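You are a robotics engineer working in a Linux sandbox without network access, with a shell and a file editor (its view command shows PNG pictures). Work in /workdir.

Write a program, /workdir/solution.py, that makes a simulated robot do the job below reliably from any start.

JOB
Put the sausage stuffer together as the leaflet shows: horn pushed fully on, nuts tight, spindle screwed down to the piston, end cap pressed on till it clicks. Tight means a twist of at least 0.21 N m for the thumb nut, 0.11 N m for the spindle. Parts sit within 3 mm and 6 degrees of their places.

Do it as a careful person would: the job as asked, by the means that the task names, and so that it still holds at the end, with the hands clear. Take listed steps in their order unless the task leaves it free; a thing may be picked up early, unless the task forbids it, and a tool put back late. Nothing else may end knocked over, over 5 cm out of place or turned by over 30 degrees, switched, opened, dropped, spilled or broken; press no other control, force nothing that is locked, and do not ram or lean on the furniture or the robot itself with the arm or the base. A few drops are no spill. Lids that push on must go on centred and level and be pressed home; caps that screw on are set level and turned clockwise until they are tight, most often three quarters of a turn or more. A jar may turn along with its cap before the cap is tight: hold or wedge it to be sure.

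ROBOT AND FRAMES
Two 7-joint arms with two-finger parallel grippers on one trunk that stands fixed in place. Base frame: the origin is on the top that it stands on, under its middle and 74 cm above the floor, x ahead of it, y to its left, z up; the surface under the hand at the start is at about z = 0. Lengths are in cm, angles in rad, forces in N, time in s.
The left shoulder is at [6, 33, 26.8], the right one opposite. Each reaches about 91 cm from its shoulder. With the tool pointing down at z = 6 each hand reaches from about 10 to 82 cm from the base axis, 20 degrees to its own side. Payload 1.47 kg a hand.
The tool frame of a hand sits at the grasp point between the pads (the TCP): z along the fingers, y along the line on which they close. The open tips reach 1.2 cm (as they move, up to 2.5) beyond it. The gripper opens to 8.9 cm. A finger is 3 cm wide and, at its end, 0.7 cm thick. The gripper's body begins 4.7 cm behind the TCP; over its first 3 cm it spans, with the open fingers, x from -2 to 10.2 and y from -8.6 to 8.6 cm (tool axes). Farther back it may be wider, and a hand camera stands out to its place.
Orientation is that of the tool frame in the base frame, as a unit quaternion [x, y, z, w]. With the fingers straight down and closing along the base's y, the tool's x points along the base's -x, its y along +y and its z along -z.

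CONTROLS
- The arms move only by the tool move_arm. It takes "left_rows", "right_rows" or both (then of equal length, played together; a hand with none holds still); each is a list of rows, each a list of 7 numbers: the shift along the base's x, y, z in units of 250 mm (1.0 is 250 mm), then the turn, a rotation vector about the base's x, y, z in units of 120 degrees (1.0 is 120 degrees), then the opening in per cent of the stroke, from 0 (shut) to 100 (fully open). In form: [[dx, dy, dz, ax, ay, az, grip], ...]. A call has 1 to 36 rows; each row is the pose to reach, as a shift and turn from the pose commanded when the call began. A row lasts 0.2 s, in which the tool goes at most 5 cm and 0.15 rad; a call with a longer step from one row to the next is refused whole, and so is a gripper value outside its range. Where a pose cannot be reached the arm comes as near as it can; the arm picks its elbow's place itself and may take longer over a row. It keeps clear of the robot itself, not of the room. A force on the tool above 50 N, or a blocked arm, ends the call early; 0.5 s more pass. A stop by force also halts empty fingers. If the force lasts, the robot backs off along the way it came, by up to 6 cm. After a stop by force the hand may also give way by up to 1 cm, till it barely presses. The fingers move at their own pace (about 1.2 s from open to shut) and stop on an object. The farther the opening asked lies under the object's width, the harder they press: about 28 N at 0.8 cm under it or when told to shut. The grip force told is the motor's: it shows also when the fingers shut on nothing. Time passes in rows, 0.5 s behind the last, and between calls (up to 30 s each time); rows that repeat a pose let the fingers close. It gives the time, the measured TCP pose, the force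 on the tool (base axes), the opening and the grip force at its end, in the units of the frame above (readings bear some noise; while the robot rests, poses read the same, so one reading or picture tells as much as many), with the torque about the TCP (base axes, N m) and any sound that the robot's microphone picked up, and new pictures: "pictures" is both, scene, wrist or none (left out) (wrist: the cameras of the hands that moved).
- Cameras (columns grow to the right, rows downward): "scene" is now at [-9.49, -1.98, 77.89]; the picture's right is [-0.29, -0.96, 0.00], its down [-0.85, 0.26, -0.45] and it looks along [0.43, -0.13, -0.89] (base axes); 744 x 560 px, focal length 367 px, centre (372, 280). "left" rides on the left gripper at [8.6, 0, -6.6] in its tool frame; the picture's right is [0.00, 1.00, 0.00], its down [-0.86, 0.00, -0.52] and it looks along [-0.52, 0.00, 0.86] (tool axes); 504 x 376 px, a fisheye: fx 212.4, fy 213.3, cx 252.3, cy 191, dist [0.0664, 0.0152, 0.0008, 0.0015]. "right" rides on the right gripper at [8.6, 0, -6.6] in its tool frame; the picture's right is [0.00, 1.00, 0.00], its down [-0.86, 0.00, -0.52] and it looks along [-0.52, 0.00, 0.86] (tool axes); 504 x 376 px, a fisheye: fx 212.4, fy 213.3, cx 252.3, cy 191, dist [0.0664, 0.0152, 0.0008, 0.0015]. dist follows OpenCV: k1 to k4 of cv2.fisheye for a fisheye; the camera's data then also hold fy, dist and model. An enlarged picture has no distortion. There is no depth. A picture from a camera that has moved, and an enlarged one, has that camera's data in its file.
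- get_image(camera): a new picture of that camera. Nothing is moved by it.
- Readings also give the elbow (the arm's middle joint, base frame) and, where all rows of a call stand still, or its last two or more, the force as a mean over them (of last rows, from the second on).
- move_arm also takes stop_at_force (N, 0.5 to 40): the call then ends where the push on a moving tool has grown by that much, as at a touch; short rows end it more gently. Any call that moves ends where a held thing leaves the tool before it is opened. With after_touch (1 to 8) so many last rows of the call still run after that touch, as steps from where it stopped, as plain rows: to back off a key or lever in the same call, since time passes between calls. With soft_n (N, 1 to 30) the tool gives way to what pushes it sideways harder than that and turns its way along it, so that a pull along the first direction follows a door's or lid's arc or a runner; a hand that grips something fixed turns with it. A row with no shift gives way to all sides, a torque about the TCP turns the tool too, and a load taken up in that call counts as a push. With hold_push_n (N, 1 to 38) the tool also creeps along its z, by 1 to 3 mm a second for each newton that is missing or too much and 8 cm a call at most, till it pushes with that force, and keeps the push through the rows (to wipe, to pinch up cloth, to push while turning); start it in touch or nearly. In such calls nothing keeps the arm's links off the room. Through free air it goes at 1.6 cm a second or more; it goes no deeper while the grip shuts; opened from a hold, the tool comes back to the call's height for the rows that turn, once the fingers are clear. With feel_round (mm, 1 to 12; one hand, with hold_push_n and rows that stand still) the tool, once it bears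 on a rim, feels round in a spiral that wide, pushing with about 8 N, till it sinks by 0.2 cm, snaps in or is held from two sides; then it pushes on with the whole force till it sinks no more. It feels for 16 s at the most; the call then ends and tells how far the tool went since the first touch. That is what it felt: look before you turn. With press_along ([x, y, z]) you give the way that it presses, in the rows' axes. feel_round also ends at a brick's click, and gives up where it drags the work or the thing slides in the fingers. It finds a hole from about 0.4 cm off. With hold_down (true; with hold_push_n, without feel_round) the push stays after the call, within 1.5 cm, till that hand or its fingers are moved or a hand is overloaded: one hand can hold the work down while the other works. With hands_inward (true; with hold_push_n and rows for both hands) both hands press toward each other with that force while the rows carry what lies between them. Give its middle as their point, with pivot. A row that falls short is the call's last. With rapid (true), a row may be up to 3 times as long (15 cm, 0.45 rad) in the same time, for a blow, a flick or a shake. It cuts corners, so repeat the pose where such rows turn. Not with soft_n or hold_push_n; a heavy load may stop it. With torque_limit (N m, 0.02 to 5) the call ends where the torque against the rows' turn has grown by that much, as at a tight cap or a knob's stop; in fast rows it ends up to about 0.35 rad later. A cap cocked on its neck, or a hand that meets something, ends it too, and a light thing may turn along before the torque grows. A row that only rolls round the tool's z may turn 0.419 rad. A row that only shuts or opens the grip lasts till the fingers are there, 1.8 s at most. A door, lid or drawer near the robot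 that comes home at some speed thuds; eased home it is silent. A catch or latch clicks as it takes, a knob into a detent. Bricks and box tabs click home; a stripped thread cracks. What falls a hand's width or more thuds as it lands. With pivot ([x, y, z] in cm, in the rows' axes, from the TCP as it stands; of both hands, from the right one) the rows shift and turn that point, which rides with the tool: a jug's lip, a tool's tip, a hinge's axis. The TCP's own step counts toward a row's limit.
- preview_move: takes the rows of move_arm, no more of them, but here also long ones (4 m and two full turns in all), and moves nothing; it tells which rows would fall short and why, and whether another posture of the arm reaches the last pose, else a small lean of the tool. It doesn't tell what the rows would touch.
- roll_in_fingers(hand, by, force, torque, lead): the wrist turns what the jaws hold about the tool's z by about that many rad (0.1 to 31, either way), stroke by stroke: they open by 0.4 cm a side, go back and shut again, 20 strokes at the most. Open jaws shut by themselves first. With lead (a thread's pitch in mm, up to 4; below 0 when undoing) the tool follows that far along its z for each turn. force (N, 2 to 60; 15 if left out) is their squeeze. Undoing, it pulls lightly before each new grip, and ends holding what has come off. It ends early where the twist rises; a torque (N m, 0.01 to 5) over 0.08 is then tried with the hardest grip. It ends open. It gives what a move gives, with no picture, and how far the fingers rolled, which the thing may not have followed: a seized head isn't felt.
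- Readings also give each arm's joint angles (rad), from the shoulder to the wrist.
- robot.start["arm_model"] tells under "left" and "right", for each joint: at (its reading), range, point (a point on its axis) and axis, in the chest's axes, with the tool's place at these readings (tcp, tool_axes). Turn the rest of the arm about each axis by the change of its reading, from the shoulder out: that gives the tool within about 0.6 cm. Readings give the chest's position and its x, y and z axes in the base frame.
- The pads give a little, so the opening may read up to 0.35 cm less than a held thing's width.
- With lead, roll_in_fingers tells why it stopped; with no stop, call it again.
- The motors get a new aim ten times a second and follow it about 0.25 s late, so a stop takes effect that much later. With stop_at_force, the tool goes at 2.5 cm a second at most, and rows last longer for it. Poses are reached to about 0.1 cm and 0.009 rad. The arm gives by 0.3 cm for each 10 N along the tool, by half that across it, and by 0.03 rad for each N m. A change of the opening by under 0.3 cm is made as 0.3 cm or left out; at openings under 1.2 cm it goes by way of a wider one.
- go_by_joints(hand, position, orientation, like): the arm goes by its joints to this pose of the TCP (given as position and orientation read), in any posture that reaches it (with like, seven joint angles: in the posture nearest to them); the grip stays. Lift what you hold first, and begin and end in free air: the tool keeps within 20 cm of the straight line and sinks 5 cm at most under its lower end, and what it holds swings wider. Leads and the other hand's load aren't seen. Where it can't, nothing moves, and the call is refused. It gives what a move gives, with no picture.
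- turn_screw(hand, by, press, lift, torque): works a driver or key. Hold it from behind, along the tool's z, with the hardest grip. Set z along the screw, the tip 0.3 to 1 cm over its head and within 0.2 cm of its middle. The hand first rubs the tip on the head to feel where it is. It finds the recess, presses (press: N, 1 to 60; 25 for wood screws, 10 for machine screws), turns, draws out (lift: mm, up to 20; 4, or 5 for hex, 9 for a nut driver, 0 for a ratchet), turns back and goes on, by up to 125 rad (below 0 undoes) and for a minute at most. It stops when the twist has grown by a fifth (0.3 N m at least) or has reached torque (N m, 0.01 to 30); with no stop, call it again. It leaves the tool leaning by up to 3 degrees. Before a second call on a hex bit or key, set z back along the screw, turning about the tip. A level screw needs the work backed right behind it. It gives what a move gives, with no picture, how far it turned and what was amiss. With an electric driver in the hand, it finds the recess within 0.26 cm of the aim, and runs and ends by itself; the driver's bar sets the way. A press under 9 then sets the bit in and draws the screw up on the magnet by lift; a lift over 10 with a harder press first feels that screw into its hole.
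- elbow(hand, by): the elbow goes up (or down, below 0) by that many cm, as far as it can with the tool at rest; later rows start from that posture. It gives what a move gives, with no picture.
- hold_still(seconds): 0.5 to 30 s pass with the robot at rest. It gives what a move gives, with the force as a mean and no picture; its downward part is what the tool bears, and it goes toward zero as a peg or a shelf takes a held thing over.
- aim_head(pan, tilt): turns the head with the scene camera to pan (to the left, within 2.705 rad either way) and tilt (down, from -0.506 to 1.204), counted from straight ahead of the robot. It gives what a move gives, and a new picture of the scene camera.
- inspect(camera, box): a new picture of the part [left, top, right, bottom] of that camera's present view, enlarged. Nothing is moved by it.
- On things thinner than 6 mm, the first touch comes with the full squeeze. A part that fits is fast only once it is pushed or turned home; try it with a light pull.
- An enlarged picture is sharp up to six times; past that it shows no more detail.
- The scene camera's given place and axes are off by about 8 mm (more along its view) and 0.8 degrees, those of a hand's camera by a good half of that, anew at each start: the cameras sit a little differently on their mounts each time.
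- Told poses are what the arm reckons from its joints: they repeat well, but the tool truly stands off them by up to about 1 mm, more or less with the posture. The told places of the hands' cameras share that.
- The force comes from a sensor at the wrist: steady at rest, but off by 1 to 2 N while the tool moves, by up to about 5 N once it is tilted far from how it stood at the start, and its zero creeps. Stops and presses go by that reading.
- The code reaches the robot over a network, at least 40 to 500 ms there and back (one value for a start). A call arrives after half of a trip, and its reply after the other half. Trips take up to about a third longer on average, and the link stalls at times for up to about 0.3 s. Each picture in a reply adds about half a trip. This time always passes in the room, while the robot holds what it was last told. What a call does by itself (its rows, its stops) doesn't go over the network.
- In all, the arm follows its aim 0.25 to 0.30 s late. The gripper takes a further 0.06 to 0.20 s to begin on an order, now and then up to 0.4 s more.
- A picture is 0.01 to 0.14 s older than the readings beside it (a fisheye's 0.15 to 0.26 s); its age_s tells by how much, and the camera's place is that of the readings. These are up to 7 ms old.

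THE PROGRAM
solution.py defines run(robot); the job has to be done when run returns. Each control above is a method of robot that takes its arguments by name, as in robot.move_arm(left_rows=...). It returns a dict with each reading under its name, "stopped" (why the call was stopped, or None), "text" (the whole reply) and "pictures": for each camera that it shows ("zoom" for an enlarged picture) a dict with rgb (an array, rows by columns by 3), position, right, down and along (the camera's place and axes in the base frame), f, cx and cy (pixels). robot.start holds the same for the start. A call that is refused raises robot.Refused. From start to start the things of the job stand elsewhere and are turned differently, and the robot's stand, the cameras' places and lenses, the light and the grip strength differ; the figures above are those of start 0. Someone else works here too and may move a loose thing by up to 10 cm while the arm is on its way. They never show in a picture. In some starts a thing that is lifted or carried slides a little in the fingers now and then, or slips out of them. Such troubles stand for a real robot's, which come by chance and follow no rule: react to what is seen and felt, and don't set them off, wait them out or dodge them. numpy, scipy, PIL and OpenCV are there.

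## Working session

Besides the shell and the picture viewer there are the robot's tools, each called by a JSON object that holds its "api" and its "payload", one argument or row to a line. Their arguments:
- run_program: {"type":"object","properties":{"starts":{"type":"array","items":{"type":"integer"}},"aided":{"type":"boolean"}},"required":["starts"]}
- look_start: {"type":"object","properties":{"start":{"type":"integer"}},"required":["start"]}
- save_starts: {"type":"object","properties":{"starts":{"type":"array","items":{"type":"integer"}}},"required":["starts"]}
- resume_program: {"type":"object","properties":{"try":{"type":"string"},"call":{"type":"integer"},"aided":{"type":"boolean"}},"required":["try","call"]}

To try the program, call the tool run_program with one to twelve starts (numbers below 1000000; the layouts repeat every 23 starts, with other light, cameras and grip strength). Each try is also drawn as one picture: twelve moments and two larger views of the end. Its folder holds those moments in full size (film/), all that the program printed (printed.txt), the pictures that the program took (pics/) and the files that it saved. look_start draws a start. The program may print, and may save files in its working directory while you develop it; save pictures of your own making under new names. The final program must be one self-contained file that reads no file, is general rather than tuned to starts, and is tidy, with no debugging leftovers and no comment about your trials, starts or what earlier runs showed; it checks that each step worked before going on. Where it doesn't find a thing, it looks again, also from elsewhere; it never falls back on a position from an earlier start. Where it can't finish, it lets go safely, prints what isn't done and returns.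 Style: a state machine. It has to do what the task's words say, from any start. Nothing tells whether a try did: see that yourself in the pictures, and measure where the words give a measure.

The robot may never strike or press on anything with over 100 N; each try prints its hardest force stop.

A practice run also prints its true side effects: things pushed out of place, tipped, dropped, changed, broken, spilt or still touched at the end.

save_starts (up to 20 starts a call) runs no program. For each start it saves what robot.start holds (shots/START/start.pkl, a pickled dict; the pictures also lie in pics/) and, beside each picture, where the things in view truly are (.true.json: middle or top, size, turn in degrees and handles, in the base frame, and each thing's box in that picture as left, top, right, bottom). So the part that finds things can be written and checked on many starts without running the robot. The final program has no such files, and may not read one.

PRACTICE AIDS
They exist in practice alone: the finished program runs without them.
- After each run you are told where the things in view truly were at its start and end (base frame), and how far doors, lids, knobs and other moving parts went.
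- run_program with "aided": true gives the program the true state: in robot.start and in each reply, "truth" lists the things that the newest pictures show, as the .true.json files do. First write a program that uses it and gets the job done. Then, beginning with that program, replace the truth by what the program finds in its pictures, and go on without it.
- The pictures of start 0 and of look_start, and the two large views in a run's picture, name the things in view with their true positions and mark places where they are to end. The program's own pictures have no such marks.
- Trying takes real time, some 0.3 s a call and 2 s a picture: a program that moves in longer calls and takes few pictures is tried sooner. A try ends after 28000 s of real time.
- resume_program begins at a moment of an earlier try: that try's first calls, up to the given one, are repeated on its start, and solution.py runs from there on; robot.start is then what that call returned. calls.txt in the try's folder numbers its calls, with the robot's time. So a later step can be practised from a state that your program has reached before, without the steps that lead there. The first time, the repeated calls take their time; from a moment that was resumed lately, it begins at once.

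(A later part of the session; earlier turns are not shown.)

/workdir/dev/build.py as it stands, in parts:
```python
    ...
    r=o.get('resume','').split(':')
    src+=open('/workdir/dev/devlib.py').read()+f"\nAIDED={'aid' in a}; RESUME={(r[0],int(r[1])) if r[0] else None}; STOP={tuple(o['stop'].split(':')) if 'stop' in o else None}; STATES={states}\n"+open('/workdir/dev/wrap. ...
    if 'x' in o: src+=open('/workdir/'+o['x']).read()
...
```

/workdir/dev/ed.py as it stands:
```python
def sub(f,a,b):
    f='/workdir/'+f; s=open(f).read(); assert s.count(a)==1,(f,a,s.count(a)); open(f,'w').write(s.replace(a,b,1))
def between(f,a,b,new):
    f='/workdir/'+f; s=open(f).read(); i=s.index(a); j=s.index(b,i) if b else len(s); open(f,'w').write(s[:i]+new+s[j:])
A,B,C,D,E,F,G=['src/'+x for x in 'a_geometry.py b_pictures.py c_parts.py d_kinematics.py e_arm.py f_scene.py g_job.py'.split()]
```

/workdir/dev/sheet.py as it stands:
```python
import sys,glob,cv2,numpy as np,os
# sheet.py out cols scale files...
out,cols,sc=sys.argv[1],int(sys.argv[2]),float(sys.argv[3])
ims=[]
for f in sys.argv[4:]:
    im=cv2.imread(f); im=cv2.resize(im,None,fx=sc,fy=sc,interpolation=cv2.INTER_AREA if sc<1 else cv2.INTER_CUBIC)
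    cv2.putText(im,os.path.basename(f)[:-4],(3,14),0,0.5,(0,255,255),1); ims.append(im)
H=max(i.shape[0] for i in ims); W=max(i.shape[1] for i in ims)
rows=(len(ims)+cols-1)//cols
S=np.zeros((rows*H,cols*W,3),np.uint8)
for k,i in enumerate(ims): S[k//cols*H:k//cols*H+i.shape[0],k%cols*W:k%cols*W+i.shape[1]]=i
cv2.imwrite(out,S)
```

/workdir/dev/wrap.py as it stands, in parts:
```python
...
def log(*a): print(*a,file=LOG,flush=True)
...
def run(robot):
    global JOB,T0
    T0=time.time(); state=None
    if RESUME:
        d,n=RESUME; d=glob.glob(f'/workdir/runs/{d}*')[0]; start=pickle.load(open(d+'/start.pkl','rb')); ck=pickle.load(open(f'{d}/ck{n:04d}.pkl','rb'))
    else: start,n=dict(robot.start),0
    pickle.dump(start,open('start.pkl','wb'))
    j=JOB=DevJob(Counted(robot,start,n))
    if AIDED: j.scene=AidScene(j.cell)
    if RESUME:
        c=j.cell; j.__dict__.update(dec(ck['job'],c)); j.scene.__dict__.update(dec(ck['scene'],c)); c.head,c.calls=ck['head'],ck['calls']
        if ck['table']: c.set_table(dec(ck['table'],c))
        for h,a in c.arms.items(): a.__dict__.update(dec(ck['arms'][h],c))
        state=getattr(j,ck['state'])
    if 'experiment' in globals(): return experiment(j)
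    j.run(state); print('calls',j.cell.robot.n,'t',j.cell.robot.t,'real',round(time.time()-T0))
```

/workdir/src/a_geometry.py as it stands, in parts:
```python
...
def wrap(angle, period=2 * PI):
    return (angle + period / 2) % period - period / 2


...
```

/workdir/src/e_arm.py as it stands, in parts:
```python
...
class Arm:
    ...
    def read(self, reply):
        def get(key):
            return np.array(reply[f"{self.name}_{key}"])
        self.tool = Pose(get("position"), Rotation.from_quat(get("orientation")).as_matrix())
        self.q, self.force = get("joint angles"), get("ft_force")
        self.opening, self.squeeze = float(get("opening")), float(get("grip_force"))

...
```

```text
numpy._core._exceptions._UFuncOutputCastingError: Cannot cast ufunc 'multiply' output from dtype('float64') to dtype('bool') with casting rule 'same_kind'

start 111: the program crashed; ended at 182 s after 119 calls; force stops 0; side effects: st barrel is still touched; st horn is still touched; picture: runs/030_start111/film.png
truly, at the start (base frame, cm): stuffer base middle [30.1, 13.8, 7.9], turned -88.0 degrees; drip dish middle [44.8, -2.6, 1.1], turned -65.0 degrees; stuffer barrel middle [28.4, -3.0, 5.0], turned -88.0 degrees; stuffing horn middle [37.4, 34.8, 2.7], turned -84.0 degrees; piston middle [11.3, -18.5, 2.1], turned 163.0 degrees; crossbar middle [41.8, -21.7, 0.6], turned -47.0 degrees; spacer ring middle [45.9, 19.0, 0.4], turned 50.0 degrees; crank middle [17.4, 35.8, 2.2], turned -63.0 degrees; thumb nut middle [37.1, -6.4, 0.7], turned 112.0 degrees; thumb nut middle [17.1, 0.5, 0.7], turned -179.0 degrees; spindle middle [38.0, 28.3, 6.6], turned -84.0 degrees; end cap middle [33.4, 51.2, 0.9], turned 121.0 degrees; leaflet middle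 [61.1, 13.1, 13.3], turned -90.0 degrees; supper caddy middle [23.2, 88.9, 5.6], turned -90.0 degrees; parts rest middle [37.7, 31.8, 1.6], turned -84.0 degrees
truly, at the end (base frame, cm): stuffer base middle [30.1, 13.8, 7.9], turned -88.0 degrees; drip dish middle [23.8, 13.5, 2.1], turned -27.0 degrees; stuffer barrel middle [33.0, 13.9, 6.0], turned -88.0 degrees; stuffing horn middle [20.1, 13.5, 14.3], turned -89.0 degrees; piston middle [11.3, -18.5, 2.1], turned 163.0 degrees; crossbar middle [41.8, -21.7, 0.6], turned -47.0 degrees; spacer ring middle [45.9, 19.0, 0.4], turned 50.0 degrees; crank middle [17.4, 35.8, 2.2], turned -63.0 degrees; thumb nut middle [37.1, -6.4, 0.7], turned 112.0 degrees; thumb nut middle [17.1, 0.5, 0.7], turned -179.0 degrees; spindle middle [38.0, 28.3, 6.6], turned -84.0 degrees; end cap middle [33.4, 51.2, 0.9], turned 121.0 degrees; parts rest middle [37.7, 31.8, 1.6], turned -84.0 degrees; leaflet middle [61.1, 13.1, 13.3], turned -90.0 degrees
681, in f
    try: return getattr(Job,name)(s)
                ~~~~~~~~~~~~~~~~~^^^
  File "solution.py", line 1414, in brace
    helper.press(-UP, 25, rows=8, hold_down=True)
    ~~~~~~~~~~~~^^^^^^^^^^^^^^^^^^^^^^^^^^^^^^^^^
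  File "solution.py", line 870, in press
    return self.cell.call("move_arm", **{f"{self.name}_rows": self.rows(self.tool, rest=rows)},
           ~~~~~~~~~~~~~~^^^^^^^^^^^^^^^^^^^^^^^^^^^^^^^^^^^^^^^^^^^^^^^^^^^^^^^^^^^^^^^^^^^^^^
                          hold_push_n=force, press_along=way.tolist(), **options)
                          ^^^^^^^^^^^^^^^^^^^^^^^^^^^^^^^^^^^^^^^^^^^^^^^^^^^^^^^
  File "solution.py", line 918, in call
    reply = getattr(self.robot, control)(**arguments)
  File "solution.py", line 1622, in f
    log(f"   #{s.n} {name} {h}",' '.join(f'{a}={np.round(b,2)}' for a,b in k.items() if 'rows' not in a and a!='hand'),'->',(r['stopped'] or '').split(';')[0].replace('stopped in','').replace('the force on the tool changed by as much as was asked','force'),np.round(r[h+'_position'],2),'F',r[h+'_ft_force'],'M',r[h+'_moment'],'open',r[h+'_opening'],r[h+'_grip_force'],*snd)
                                ~~~~~~~~^^^^^^^^^^^^^^^^^^^^^^^^^^^^^^^^^^^^^^^^^^^^^^^^^^^^^^^^^^^^^^^^^^^^^^^^^^^^^^
  File "solution.py", line 1622, in <genexpr>
    log(f"   #{s.n} {name} {h}",' '.join(f'{a}={np.round(b,2)}' for a,b in k.items() if 'rows' not in a and a!='hand'),'->',(r['stopped'] or '').split(';')[0].replace('stopped in','').replace('the force on the tool changed by as much as was asked','force'),np.round(r[h+'_position'],2),'F',r[h+'_ft_force'],'M',r[h+'_moment'],'open',r[h+'_opening'],r[h+'_grip_force'],*snd)
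                                                ~~~~~~~~^^^^^
    return _wrapfunc(a, 'round', decimals=decimals, out=out)
    return _wrapit(obj, method, *args, **kwds)
    result = getattr(arr, method)(*args, **kwds)
numpy._core._exceptions._UFuncOutputCastingError: Cannot cast ufunc 'multiply' output from dtype('float64') to dtype('bool') with casting rule 'same_kind'
```

```bash
cd /workdir; python - <<'E'
exec(open('dev/ed.py').read())
sub('dev/wrap.py',"f'{a}={np.round(b,2)}'","f'{a}={np.round(np.array(b,float),2)}'")
sub('dev/wrap.py',"    j.run(state); print(","""    try: j.run(state)
    except Exception as e:
        import traceback; log(traceback.format_exc()); print('CRASH',repr(e)[:100])
    print(""")
E
for s in 100 106; do echo == $s; grep -v "calibrate" runs/030_start$s/log.txt | cut -c1-210 | head -34; done
```

```text
== 100
#0 t=0 real=0 dish survey 
#44 t=63 real=57 dish approach right
   #51 see_lying sup 0.91 d [-0.03  0.08  0.  ] [0. 0. 0.] at [ 17.53 -14.39   0.  ] 107.0
#51 t=75 real=66 dish take left
   #52 move_arm left stop_at_force=8 ->  [ 17.54 -14.35   6.85] F [0.0, 0.2, -0.3] M [-0.03, 0.01, 0.0] open 7.2 0.0
   #53 see_lying sup 0.90 d [0.04 0.04 0.  ] [0. 0. 0.] at [ 17.48 -14.36   0.  ] 107.0
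   #54 move_arm left stop_at_force=8 ->  [ 17.48 -14.39   3.34] F [-0.1, 0.1, -0.1] M [-0.02, -0.01, 0.0] open 7.2 0.2
   #56 move_arm left  ->  row 7 (left hand): the held thing left the tool [ 17.48 -14.39  16.31] F [-0.1, -0.3, 0.0] M [0.03, -0.01, 0.0] open 4.61 0.1
   TROUBLE the fingers don't hold it (they are 4.6 cm apart)
#56 t=89 real=74 dish recover left
#58 t=92 real=76 dish approach left
#58 t=92 real=76 dish survey left
#70 t=100 real=89 dish approach left
   #76 see_lying sup 0.90 d [ 0.04 -0.02  0.  ] [0. 0. 0.] at [ 20.   -17.65   0.  ] 111.0
#76 t=114 real=96 dish take left
   #77 move_arm left stop_at_force=8 ->  [ 20.03 -17.59   6.79] F [-0.1, 0.0, 0.2] M [0.0, -0.01, 0.0] open 7.2 0.1
   #78 see_lying sup 0.92 d [ 0.01 -0.    0.  ] [0. 0. 0.] at [ 20.   -17.65   0.  ] 111.0
   #79 move_arm left stop_at_force=8 ->  [ 19.97 -17.67   3.4 ] F [0.1, 0.1, 0.3] M [-0.02, 0.02, 0.01] open 7.2 0.0
#81 t=128 real=105 dish carry left
#84 t=133 real=110 dish align left
   #87 see_load sup 0.35 d [-0.01  0.02 -0.13] [ 0.1 -0.1  0. ] at [ 9.84 10.65 14.73] -104.0
   #88 see_load sup 0.54 d [ 0.14  0.07 -0.35] [ 0.2 -0.6 -0.3] at [ 9.81 10.8  14.96] -19.9
   #89 see_seat sup 0.56 d [-0.02  0.03  0.02] [ 0.   0.  -0.2] at [ 9.77 10.6   1.92] 58.0
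#92 t=142 real=121 dish insert left
   #93 move_arm left stop_at_force=5 soft_n=1.5 ->  row 5 (left hand): force [ 9.79 10.49  4.79] F [0.0, 0.1, -0.3] M [-0.01, 0.0, 0.01] open 5.09 15.5
   #94 move_arm left hold_push_n=8 press_along=[-0. -0. -1.] feel_round=3 ->  row 6 (left hand): it sank and bears again, or is held from two sides [ 9.88 10.6   4.19] F [0.6, 1.3, 0.7] M [-0.06, 0.03, 0.01] op
   #96 see_load sup 0.41 d [-0.13  0.06 -0.14] [ 0.  -1.6  0.1] at [ 9.99 10.58  2.49] 150.1
   #97 see_load sup 0.42 d [ 0.23 -0.01 -0.33] [  0.  -15.4  -0. ] at [ 9.75 10.86  2.69] -53.3
   TROUBLE it sticks 0.2 cm short
#97 t=158 real=146 dish recover left
   #98 move_arm left soft_n=1.5 ->  [ 9.83 10.53  5.37] F [0.2, 0.5, -0.8] M [-0.06, 0.04, 0.01] open 5.06 16.5
#99 t=164 real=150 dish carry left
#101 t=167 real=154 dish align left
   #104 see_load sup 0.32 d [ 0.02 -0.06  0.  ] [0.1 0.2 0.1] at [ 9.6  10.61 14.11] -93.5
== 106
#0 t=0 real=0 dish survey 
#44 t=61 real=53 dish approach right
   #49 see_lying sup 0.88 d [0.05 0.05 0.  ] [0. 0. 0.] at [ 30.05 -46.26   0.  ] -144.0
#49 t=69 real=58 dish take right
   #50 move_arm right stop_at_force=8 ->  [ 30.05 -46.37   6.86] F [-0.1, -0.1, 0.2] M [0.01, -0.01, 0.0] open 7.2 0.1
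   #51 see_lying sup 0.10 d [0.47 0.08 0.  ] [0. 0. 0.] at [ 29.72 -46.6    0.  ] -144.0
   TROUBLE it isn't where it was
#51 t=75 real=62 dish recover right
#53 t=79 real=64 dish approach right
#53 t=79 real=64 dish survey right
#64 t=85 real=75 dish approach right
   #69 see_lying sup 0.88 d [0.08 0.09 0.  ] [0. 0. 0.] at [ 27.69 -41.12   0.  ] -145.0
#69 t=96 real=79 dish take right
   #70 move_arm right stop_at_force=8 ->  [ 27.74 -41.05   6.84] F [0.2, -0.2, 0.3] M [0.03, 0.04, 0.0] open 7.2 0.2
   #71 see_lying sup 0.90 d [-0.03  0.02  0.  ] [0. 0. 0.] at [ 27.73 -41.12   0.  ] -145.0
   #72 move_arm right stop_at_force=8 ->  [ 27.66 -41.14   3.33] F [0.0, -0.2, 0.5] M [0.03, 0.0, 0.0] open 7.2 0.0
#74 t=109 real=88 dish carry right
#75 t=111 real=90 dish align right
   #78 see_load sup 0.76 d [ 0.01 -0.04 -0.02] [-0.1  0.1  0. ] at [26.55 -5.73 14.62] 90.9
   #79 see_seat sup 0.57 d [0.07 0.03 0.01] [0.  0.  0.1] at [26.55 -5.7   1.91] -88.5
#82 t=120 real=99 dish insert right
   #83 move_arm right stop_at_force=5 soft_n=1.5 ->  row 7 (right hand): force [26.5  -5.63  4.65] F [0.1, -0.3, 0.3] M [0.03, 0.01, -0.01] open 5.16 16.4
   #84 move_arm right hold_push_n=8 press_along=[-0. -0. -1.] feel_round=3 ->  row 6 (right hand): the force on the tool passed its limit at 64 N (the readings are from after the stop) [26.37 -5.67  4.29] F [-0
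   #86 see_load sup 0.32 d [-0.1   0.06 -0.13] [ 0.  -0.6 -0. ] at [26.29 -5.51  2.33] 59.1
   #87 see_load sup 0.56 d [ 0.13  0.05 -0.79] [ 0.2 -7.7  0.1] at [26.31 -5.75  2.99] 85.7
   TROUBLE it sticks 0.5 cm short
#87 t=129 real=112 dish recover right
   #88 move_arm right soft_n=1.5 ->  [26.32 -5.66  4.95] F [0.2, -0.1, -0.3] M [0.01, 0.04, -0.01] open 5.16 15.6
#89 t=134 real=116 dish carry right
#90 t=135 real=117 dish align right
   #93 see_load sup 0.57 d [ 0.01 -0.02 -0.  ] [0.2 0.1 0.9] at [26.52 -5.75 13.71] 98.0
   #94 see_load sup 0.54 d [ 0.08 -0.   -0.05] [0.2 0.7 0.7] at [26.5  -5.81 13.76] 96.6
   #95 see_seat sup 0.73 d [-0.07 -0.01  0.  ] [ 0.   0.  -0.2] at [26.54 -5.63  1.92] -88.6
#96 t=142 real=126 dish insert right
```

```bash
cd /workdir; for s in 101 102 103 104 105 108 109 110 111; do echo == $s; awk '/dish (align|set_down)/{f=1} /barrel approach/{f=0} f' runs/030_start$s/log.txt | grep -E "see_load|move_arm|TROUB" | sed 's/stop_at_force/saf/; s/(left hand)//; s/(right hand)//; s/ M \[.*\] / /; s/ at \[.*//' | cut -c1-170 | head -5; done; python dev/sheet.py pics/s.png 4 0.9 runs/030_start100/v0087* runs/030_start100/v0088* runs/030_start100/v0089* runs/030_start100/v0096* runs/030_start106/v0078* runs/030_start106/v0079* runs/030_start106/v0086* $(ls runs/030_start108/v*load* | head -1)
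```

```text
== 101
   #60 see_load sup 0.83 d [ 0.01 -0.05  0.  ] [0.  0.1 0. ]
   #65 move_arm right saf=5 soft_n=1.5 ->  row 7 : force [ 28.44 -10.63   4.86] F [0.1, 0.0, 0.0] open 5.12 16.0
   #66 move_arm right hold_push_n=8 press_along=[-0. -0. -1.] feel_round=3 ->  row 6 : the force on the tool passed its limit at 53 N (the readings are from after the sto
   #68 see_load sup 0.52 d [-0.02 -0.01 -0.13] [ 0.   0.8 -0. ]
   #69 see_load sup 0.87 d [ 0.02  0.   -0.28] [-0.2 -1.4  0.2]
== 102
   #81 see_load sup 0.80 d [ 0.03 -0.   -0.  ] [0.  0.1 0. ]
   #85 move_arm left saf=5 soft_n=1.5 ->  row 8 : force [14.11  8.91  4.35] F [-0.2, 0.0, 0.5] open 5.11 18.3
   #87 see_load sup 0.86 d [-0.02  0.04 -0.01] [0.1 0.  0. ]
== 103
   #59 see_load sup 0.84 d [ 0.01 -0.02  0.05] [-0.1  0.2 -0. ]
   #64 move_arm right saf=5 soft_n=1.5 ->  row 8 : force [ 38.28 -25.9    4.34] F [0.1, 0.2, 0.7] open 5.16 15.5
   #66 see_load sup 0.90 d [ 0.    0.   -0.02] [ 0.  -0.4  0. ]
== 104
   #59 see_load sup 0.79 d [-0.01 -0.02  0.05] [-0.   0.   0.1]
   #61 move_arm right saf=3 ->  row 11 : force [ 18.32 -14.6    3.75] F [-0.5, -0.1, 0.5] open 5.11 16.3
   #72 move_arm left saf=8 ->  [ 18.41 -14.57   6.87] F [0.2, 0.0, 0.0] open 7.2 0.1
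   #74 move_arm left saf=8 ->  [ 18.35 -14.55   3.29] F [0.1, 0.1, -0.1] open 7.2 0.1
   #80 see_load sup 0.79 d [ 0.01 -0.01  0.01] [-0.   0.1  0. ]
== 105
   #62 see_load sup 0.77 d [-0.02  0.04  0.01] [ 0.   0.2 -0.1]
   #64 move_arm right saf=3 ->  row 11 : force [18.72 12.79  3.59] F [-0.4, 0.6, 0.6] open 5.13 16.2
   #72 move_arm right saf=8 ->  [18.93 13.06  6.78] F [0.2, 0.2, 0.1] open 7.18 0.0
   #74 move_arm right saf=8 ->  [18.95 13.05  3.32] F [0.1, 0.5, 0.0] open 7.18 0.1
   #81 see_load sup 0.83 d [-0.02  0.04  0.06] [ 0.1 -0.1 -0. ]
== 108
   #65 see_load sup 0.28 d [-0.1   0.01 -0.13] [-0.1 -0.  -0. ]
   #66 see_load sup 0.47 d [-0.28 -0.01  0.1 ] [-0.2  0.3 -0. ]
   #71 move_arm left saf=5 soft_n=1.5 ->  row 7 : force [15.87 -3.18  4.59] F [0.1, -0.1, -0.2] open 5.08 17.5
   #73 see_load sup 0.29 d [ 0.01  0.   -0.12] [-0.1  1.5  0. ]
   #74 see_load sup 0.41 d [ 0.95  0.05 -0.99] [-0.1  3.7 -0.1]
== 109
   #59 see_load sup 0.90 d [-0.01  0.07 -0.04] [-0.   0.5 -0. ]
   #62 move_arm right saf=5 soft_n=1.5 ->  row 7 : force [ 28.41 -12.42   4.31] F [-0.5, -0.3, 0.3] open 5.12 20.3
   #64 see_load sup 0.91 d [-0.03  0.02  0.01] [ 0.   0.4 -0. ]
== 110
   #63 see_load sup 0.78 d [ 0.01 -0.02  0.1 ] [ 0.  -0.7  0. ]
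   #68 move_arm right saf=5 soft_n=1.5 ->  row 9 : force [27.49 -8.82  4.34] F [-0.3, 0.1, 0.9] open 5.13 16.2
   #70 see_load sup 0.90 d [ 0.04 -0.04 -0.02] [ 0.  -0.1  0. ]
== 111
   #65 see_load sup 0.81 d [-0.01 -0.08  0.05] [ 0.1 -0.1 -0. ]
   #70 move_arm right saf=5 soft_n=1.5 ->  row 9 : force [23.69 13.59  4.33] F [0.2, 0.1, 0.0] open 5.12 15.6
   #72 see_load sup 0.86 d [-0.01  0.03 -0.02] [-0.1 -0.7 -0. ]
```

View /workdir/pics/s.png

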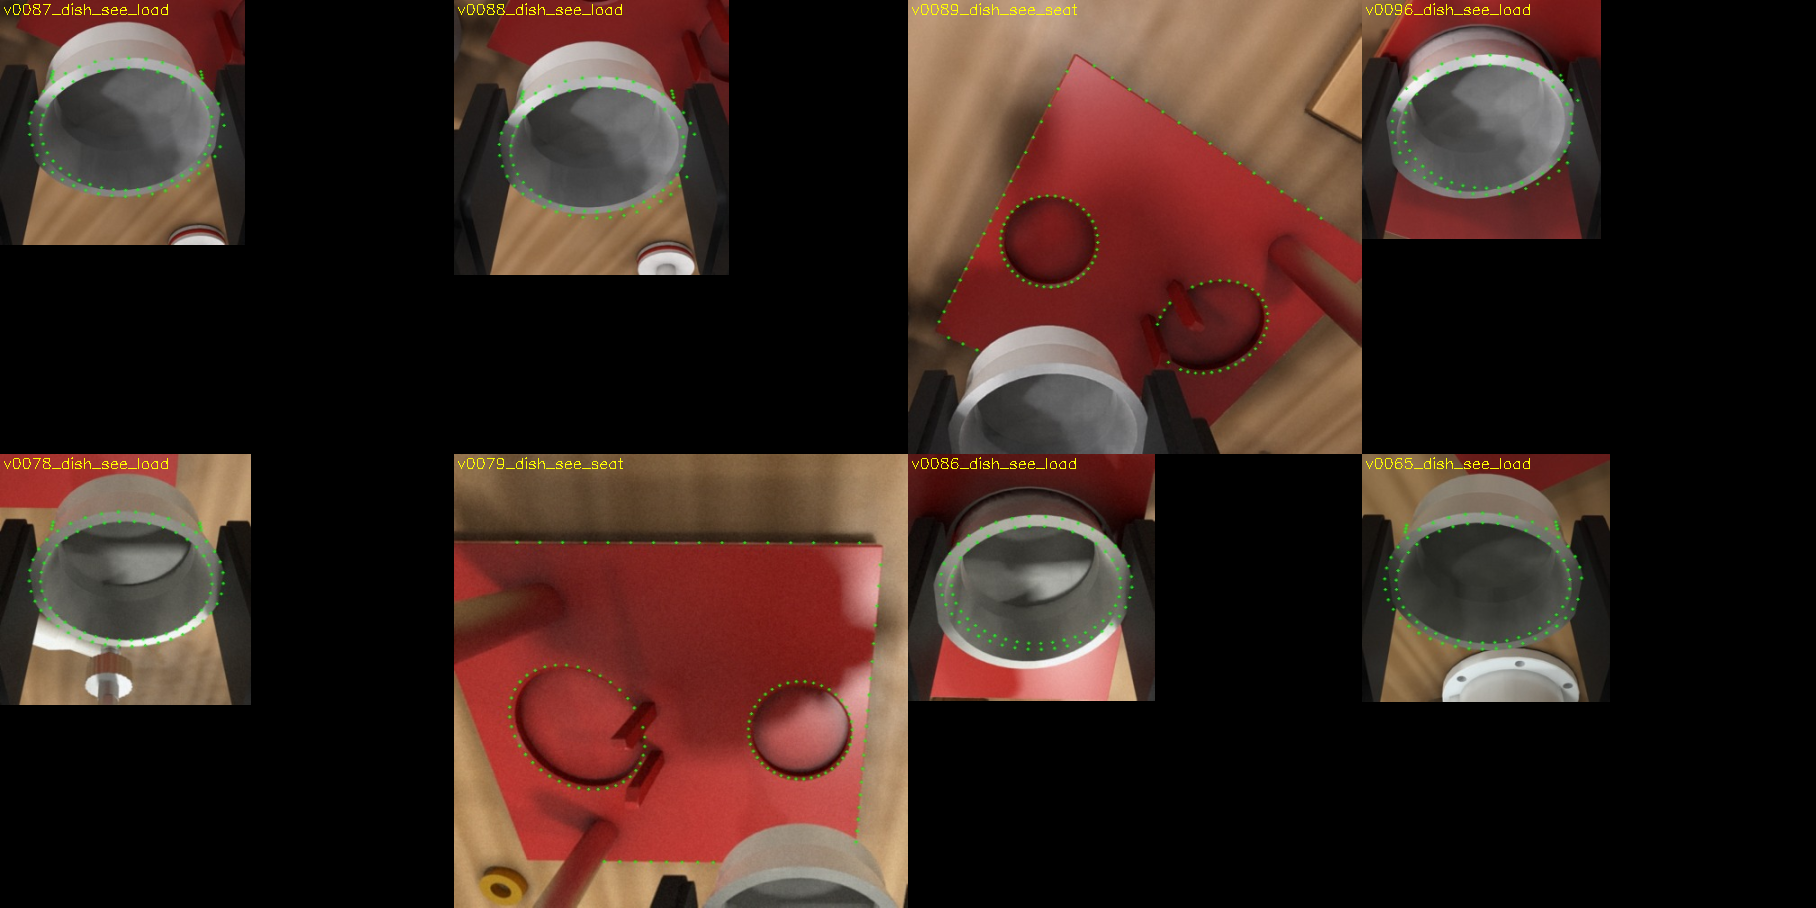

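```bash
cd /workdir; f(){ sed 's/stop_at_force/saf/; s/(left hand)//; s/(right hand)//; s/ M \[[^]]*\] / /; s/real=[0-9]* //' | cut -c1-170; }; awk '/barrel approach/{f=1} /Traceback/{f=0} f' runs/030_start105/log.txt | f; echo == 109; awk '/horn approach/{f=1} f' runs/030_start109/log.txt | f; echo == 107; grep -v calib runs/030_start107/log.txt | f | head -14;  python dev/sheet.py pics/s.png 4 0.8 runs/030_start105/v*barrel*load* runs/030_start105/v*barrel*seat* runs/030_start105/v*horn* runs/030_start109/v*horn*
```

```text
#91 t=136 barrel approach right
   TROUBLE go_by_joints was refused: it found no way there; nothing moved
#102 t=156 barrel recover left
#104 t=159 barrel approach left
   #112 see_lying sup 0.64 d [0.   0.03 0.  ] [0.  0.  0.3] at [  7.39 -21.84   0.  ] 154.3
#112 t=171 barrel take right
   #113 move_arm right saf=8 ->  [  7.73 -19.89  13.66] F [-0.2, 0.8, 0.2] open 8.02 0.1
   #114 see_lying sup 0.74 d [-0.02 -0.01  0.  ] [ 0.   0.  -0.1] at [  7.41 -21.83   0.  ] 154.2
   #115 move_arm right saf=8 ->  [  7.48 -21.52  10.54] F [-0.3, 0.6, 0.2] open 8.02 0.1
#117 t=186 barrel set_down right
   #121 see_load sup 0.66 d [-0.07 -0.01  0.05] [-0.   0.2 -0.1] at [34.48 21.62 22.07] -29.7
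   #123 move_arm right saf=3 ->  row 11 : force [33.69 22.16 10.49] F [1.1, 1.3, -2.5] open 6.0 27.3
#125 t=200 barrel approach right
   #129 see_lying sup 0.66 d [-0.07  0.03  0.  ] [0.  0.  0.1] at [34.07 22.03  0.  ] -134.9
#129 t=205 barrel take right
   #130 move_arm right saf=8 ->  [33.97 21.99 13.54] F [0.3, 0.2, -0.1] open 8.06 0.1
   #131 see_lying sup 0.71 d [ 0.02 -0.01  0.  ] [0.  0.  0.1] at [34.05 22.02  0.  ] -134.7
   #132 move_arm right saf=8 ->  [34.08 22.01 10.06] F [0.3, 0.5, 0.0] open 8.06 0.0
#134 t=220 barrel carry right
#137 t=226 barrel align right
   #140 see_load sup 0.82 d [-0.04  0.02  0.02] [ 0.   0.3 -0.1] at [ 34.83 -12.05  21.41] 81.6
   #141 see_seat sup 0.75 d [ 0.03 -0.03 -0.01] [ 0.   0.  -0.1] at [ 34.73 -12.03   6.19] -92.3
#142 t=232 barrel insert right
   #143 move_arm right saf=8 soft_n=1.5 ->  row 26 : force [ 34.69 -11.91  11.11] F [0.0, 0.3, -2.6] open 6.0 27.1
   #145 see_load sup 0.79 d [0.   0.03 0.02] [ 0.   0.  -0.1] at [ 34.73 -11.9    9.41] -129.9
#145 t=238 barrel release right
   #148 see_on_seat sup 0.81 d [-0.06  0.06 -0.04] [ 0.   0.  -0.2] at [ 34.79 -11.97   0.95] -92.5
#148 t=242 horn approach right
   #156 see_lying sup 0.97 d [0.08 0.06 0.  ] [0.  0.  0.2] at [33.31  8.44  2.67] -83.8
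#156 t=255 horn take left
   #157 move_arm left saf=8 ->  [32.5  10.27  7.75] F [0.5, -1.3, -0.2] open 4.6 0.1
   #158 see_lying sup 0.87 d [0.02 0.01 0.  ] [0. 0. 0.] at [33.32  8.42  2.67] -83.8
   #159 move_arm left saf=8 ->  [33.87  9.23  4.79] F [0.6, -1.2, -0.2] open 4.6 0.1
#161 t=268 horn carry left
#163 t=272 horn brace left
   #167 move_arm right saf=8 ->  [ 37.89 -11.85  14.12] F [-0.2, 0.6, 0.1] open 0.0 21.1
== 109
#94 t=125 horn approach left
   #103 see_lying sup 0.96 d [ 0.   -0.04  0.  ] [0.  0.  0.1] at [31.06 15.88  2.67] -78.9
#103 t=143 horn take right
   #104 move_arm right saf=8 ->  [30.13 17.58  7.82] F [0.1, -0.1, -0.7] open 4.59 0.0
   #105 see_lying sup 0.96 d [0.02 0.03 0.  ] [ 0.  0. -0.] at [31.1  15.87  2.67] -78.9
   #106 move_arm right saf=8 ->  [31.54 16.71  4.6 ] F [0.0, -0.2, -0.6] open 4.59 0.0
#108 t=155 horn carry right
#112 t=163 horn brace right
   #116 move_arm left saf=8 ->  [29.65  1.31 14.12] F [0.2, -0.3, 0.1] open 0.0 17.1
== 107
#0 t=0 dish survey 
#43 t=46 dish approach right
   TROUBLE go_by_joints was refused: it found no way there; nothing moved
#54 t=68 dish recover left
#56 t=70 dish approach left
   #62 see_lying sup 0.96 d [-0.02 -0.    0.  ] [0. 0. 0.] at [  6.57 -22.21   0.  ] 30.0
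#62 t=76 dish take left
   #63 move_arm left saf=8 ->  [  8.36 -21.17   6.84] F [-0.2, 0.1, 0.1] open 7.19 0.1
   #64 see_lying sup 0.95 d [ 0.03 -0.03  0.  ] [0. 0. 0.] at [  6.61 -22.22   0.  ] 30.0
   #65 move_arm left saf=8 ->  [  7.95 -21.4    5.95] F [-0.2, 0.1, 0.1] open 7.19 0.0
   TROUBLE the hand doesn't get down to it: None
#65 t=83 dish recover left
#67 t=86 dish approach left
   TROUBLE go_by_joints was refused: it found no way there; nothing moved
```

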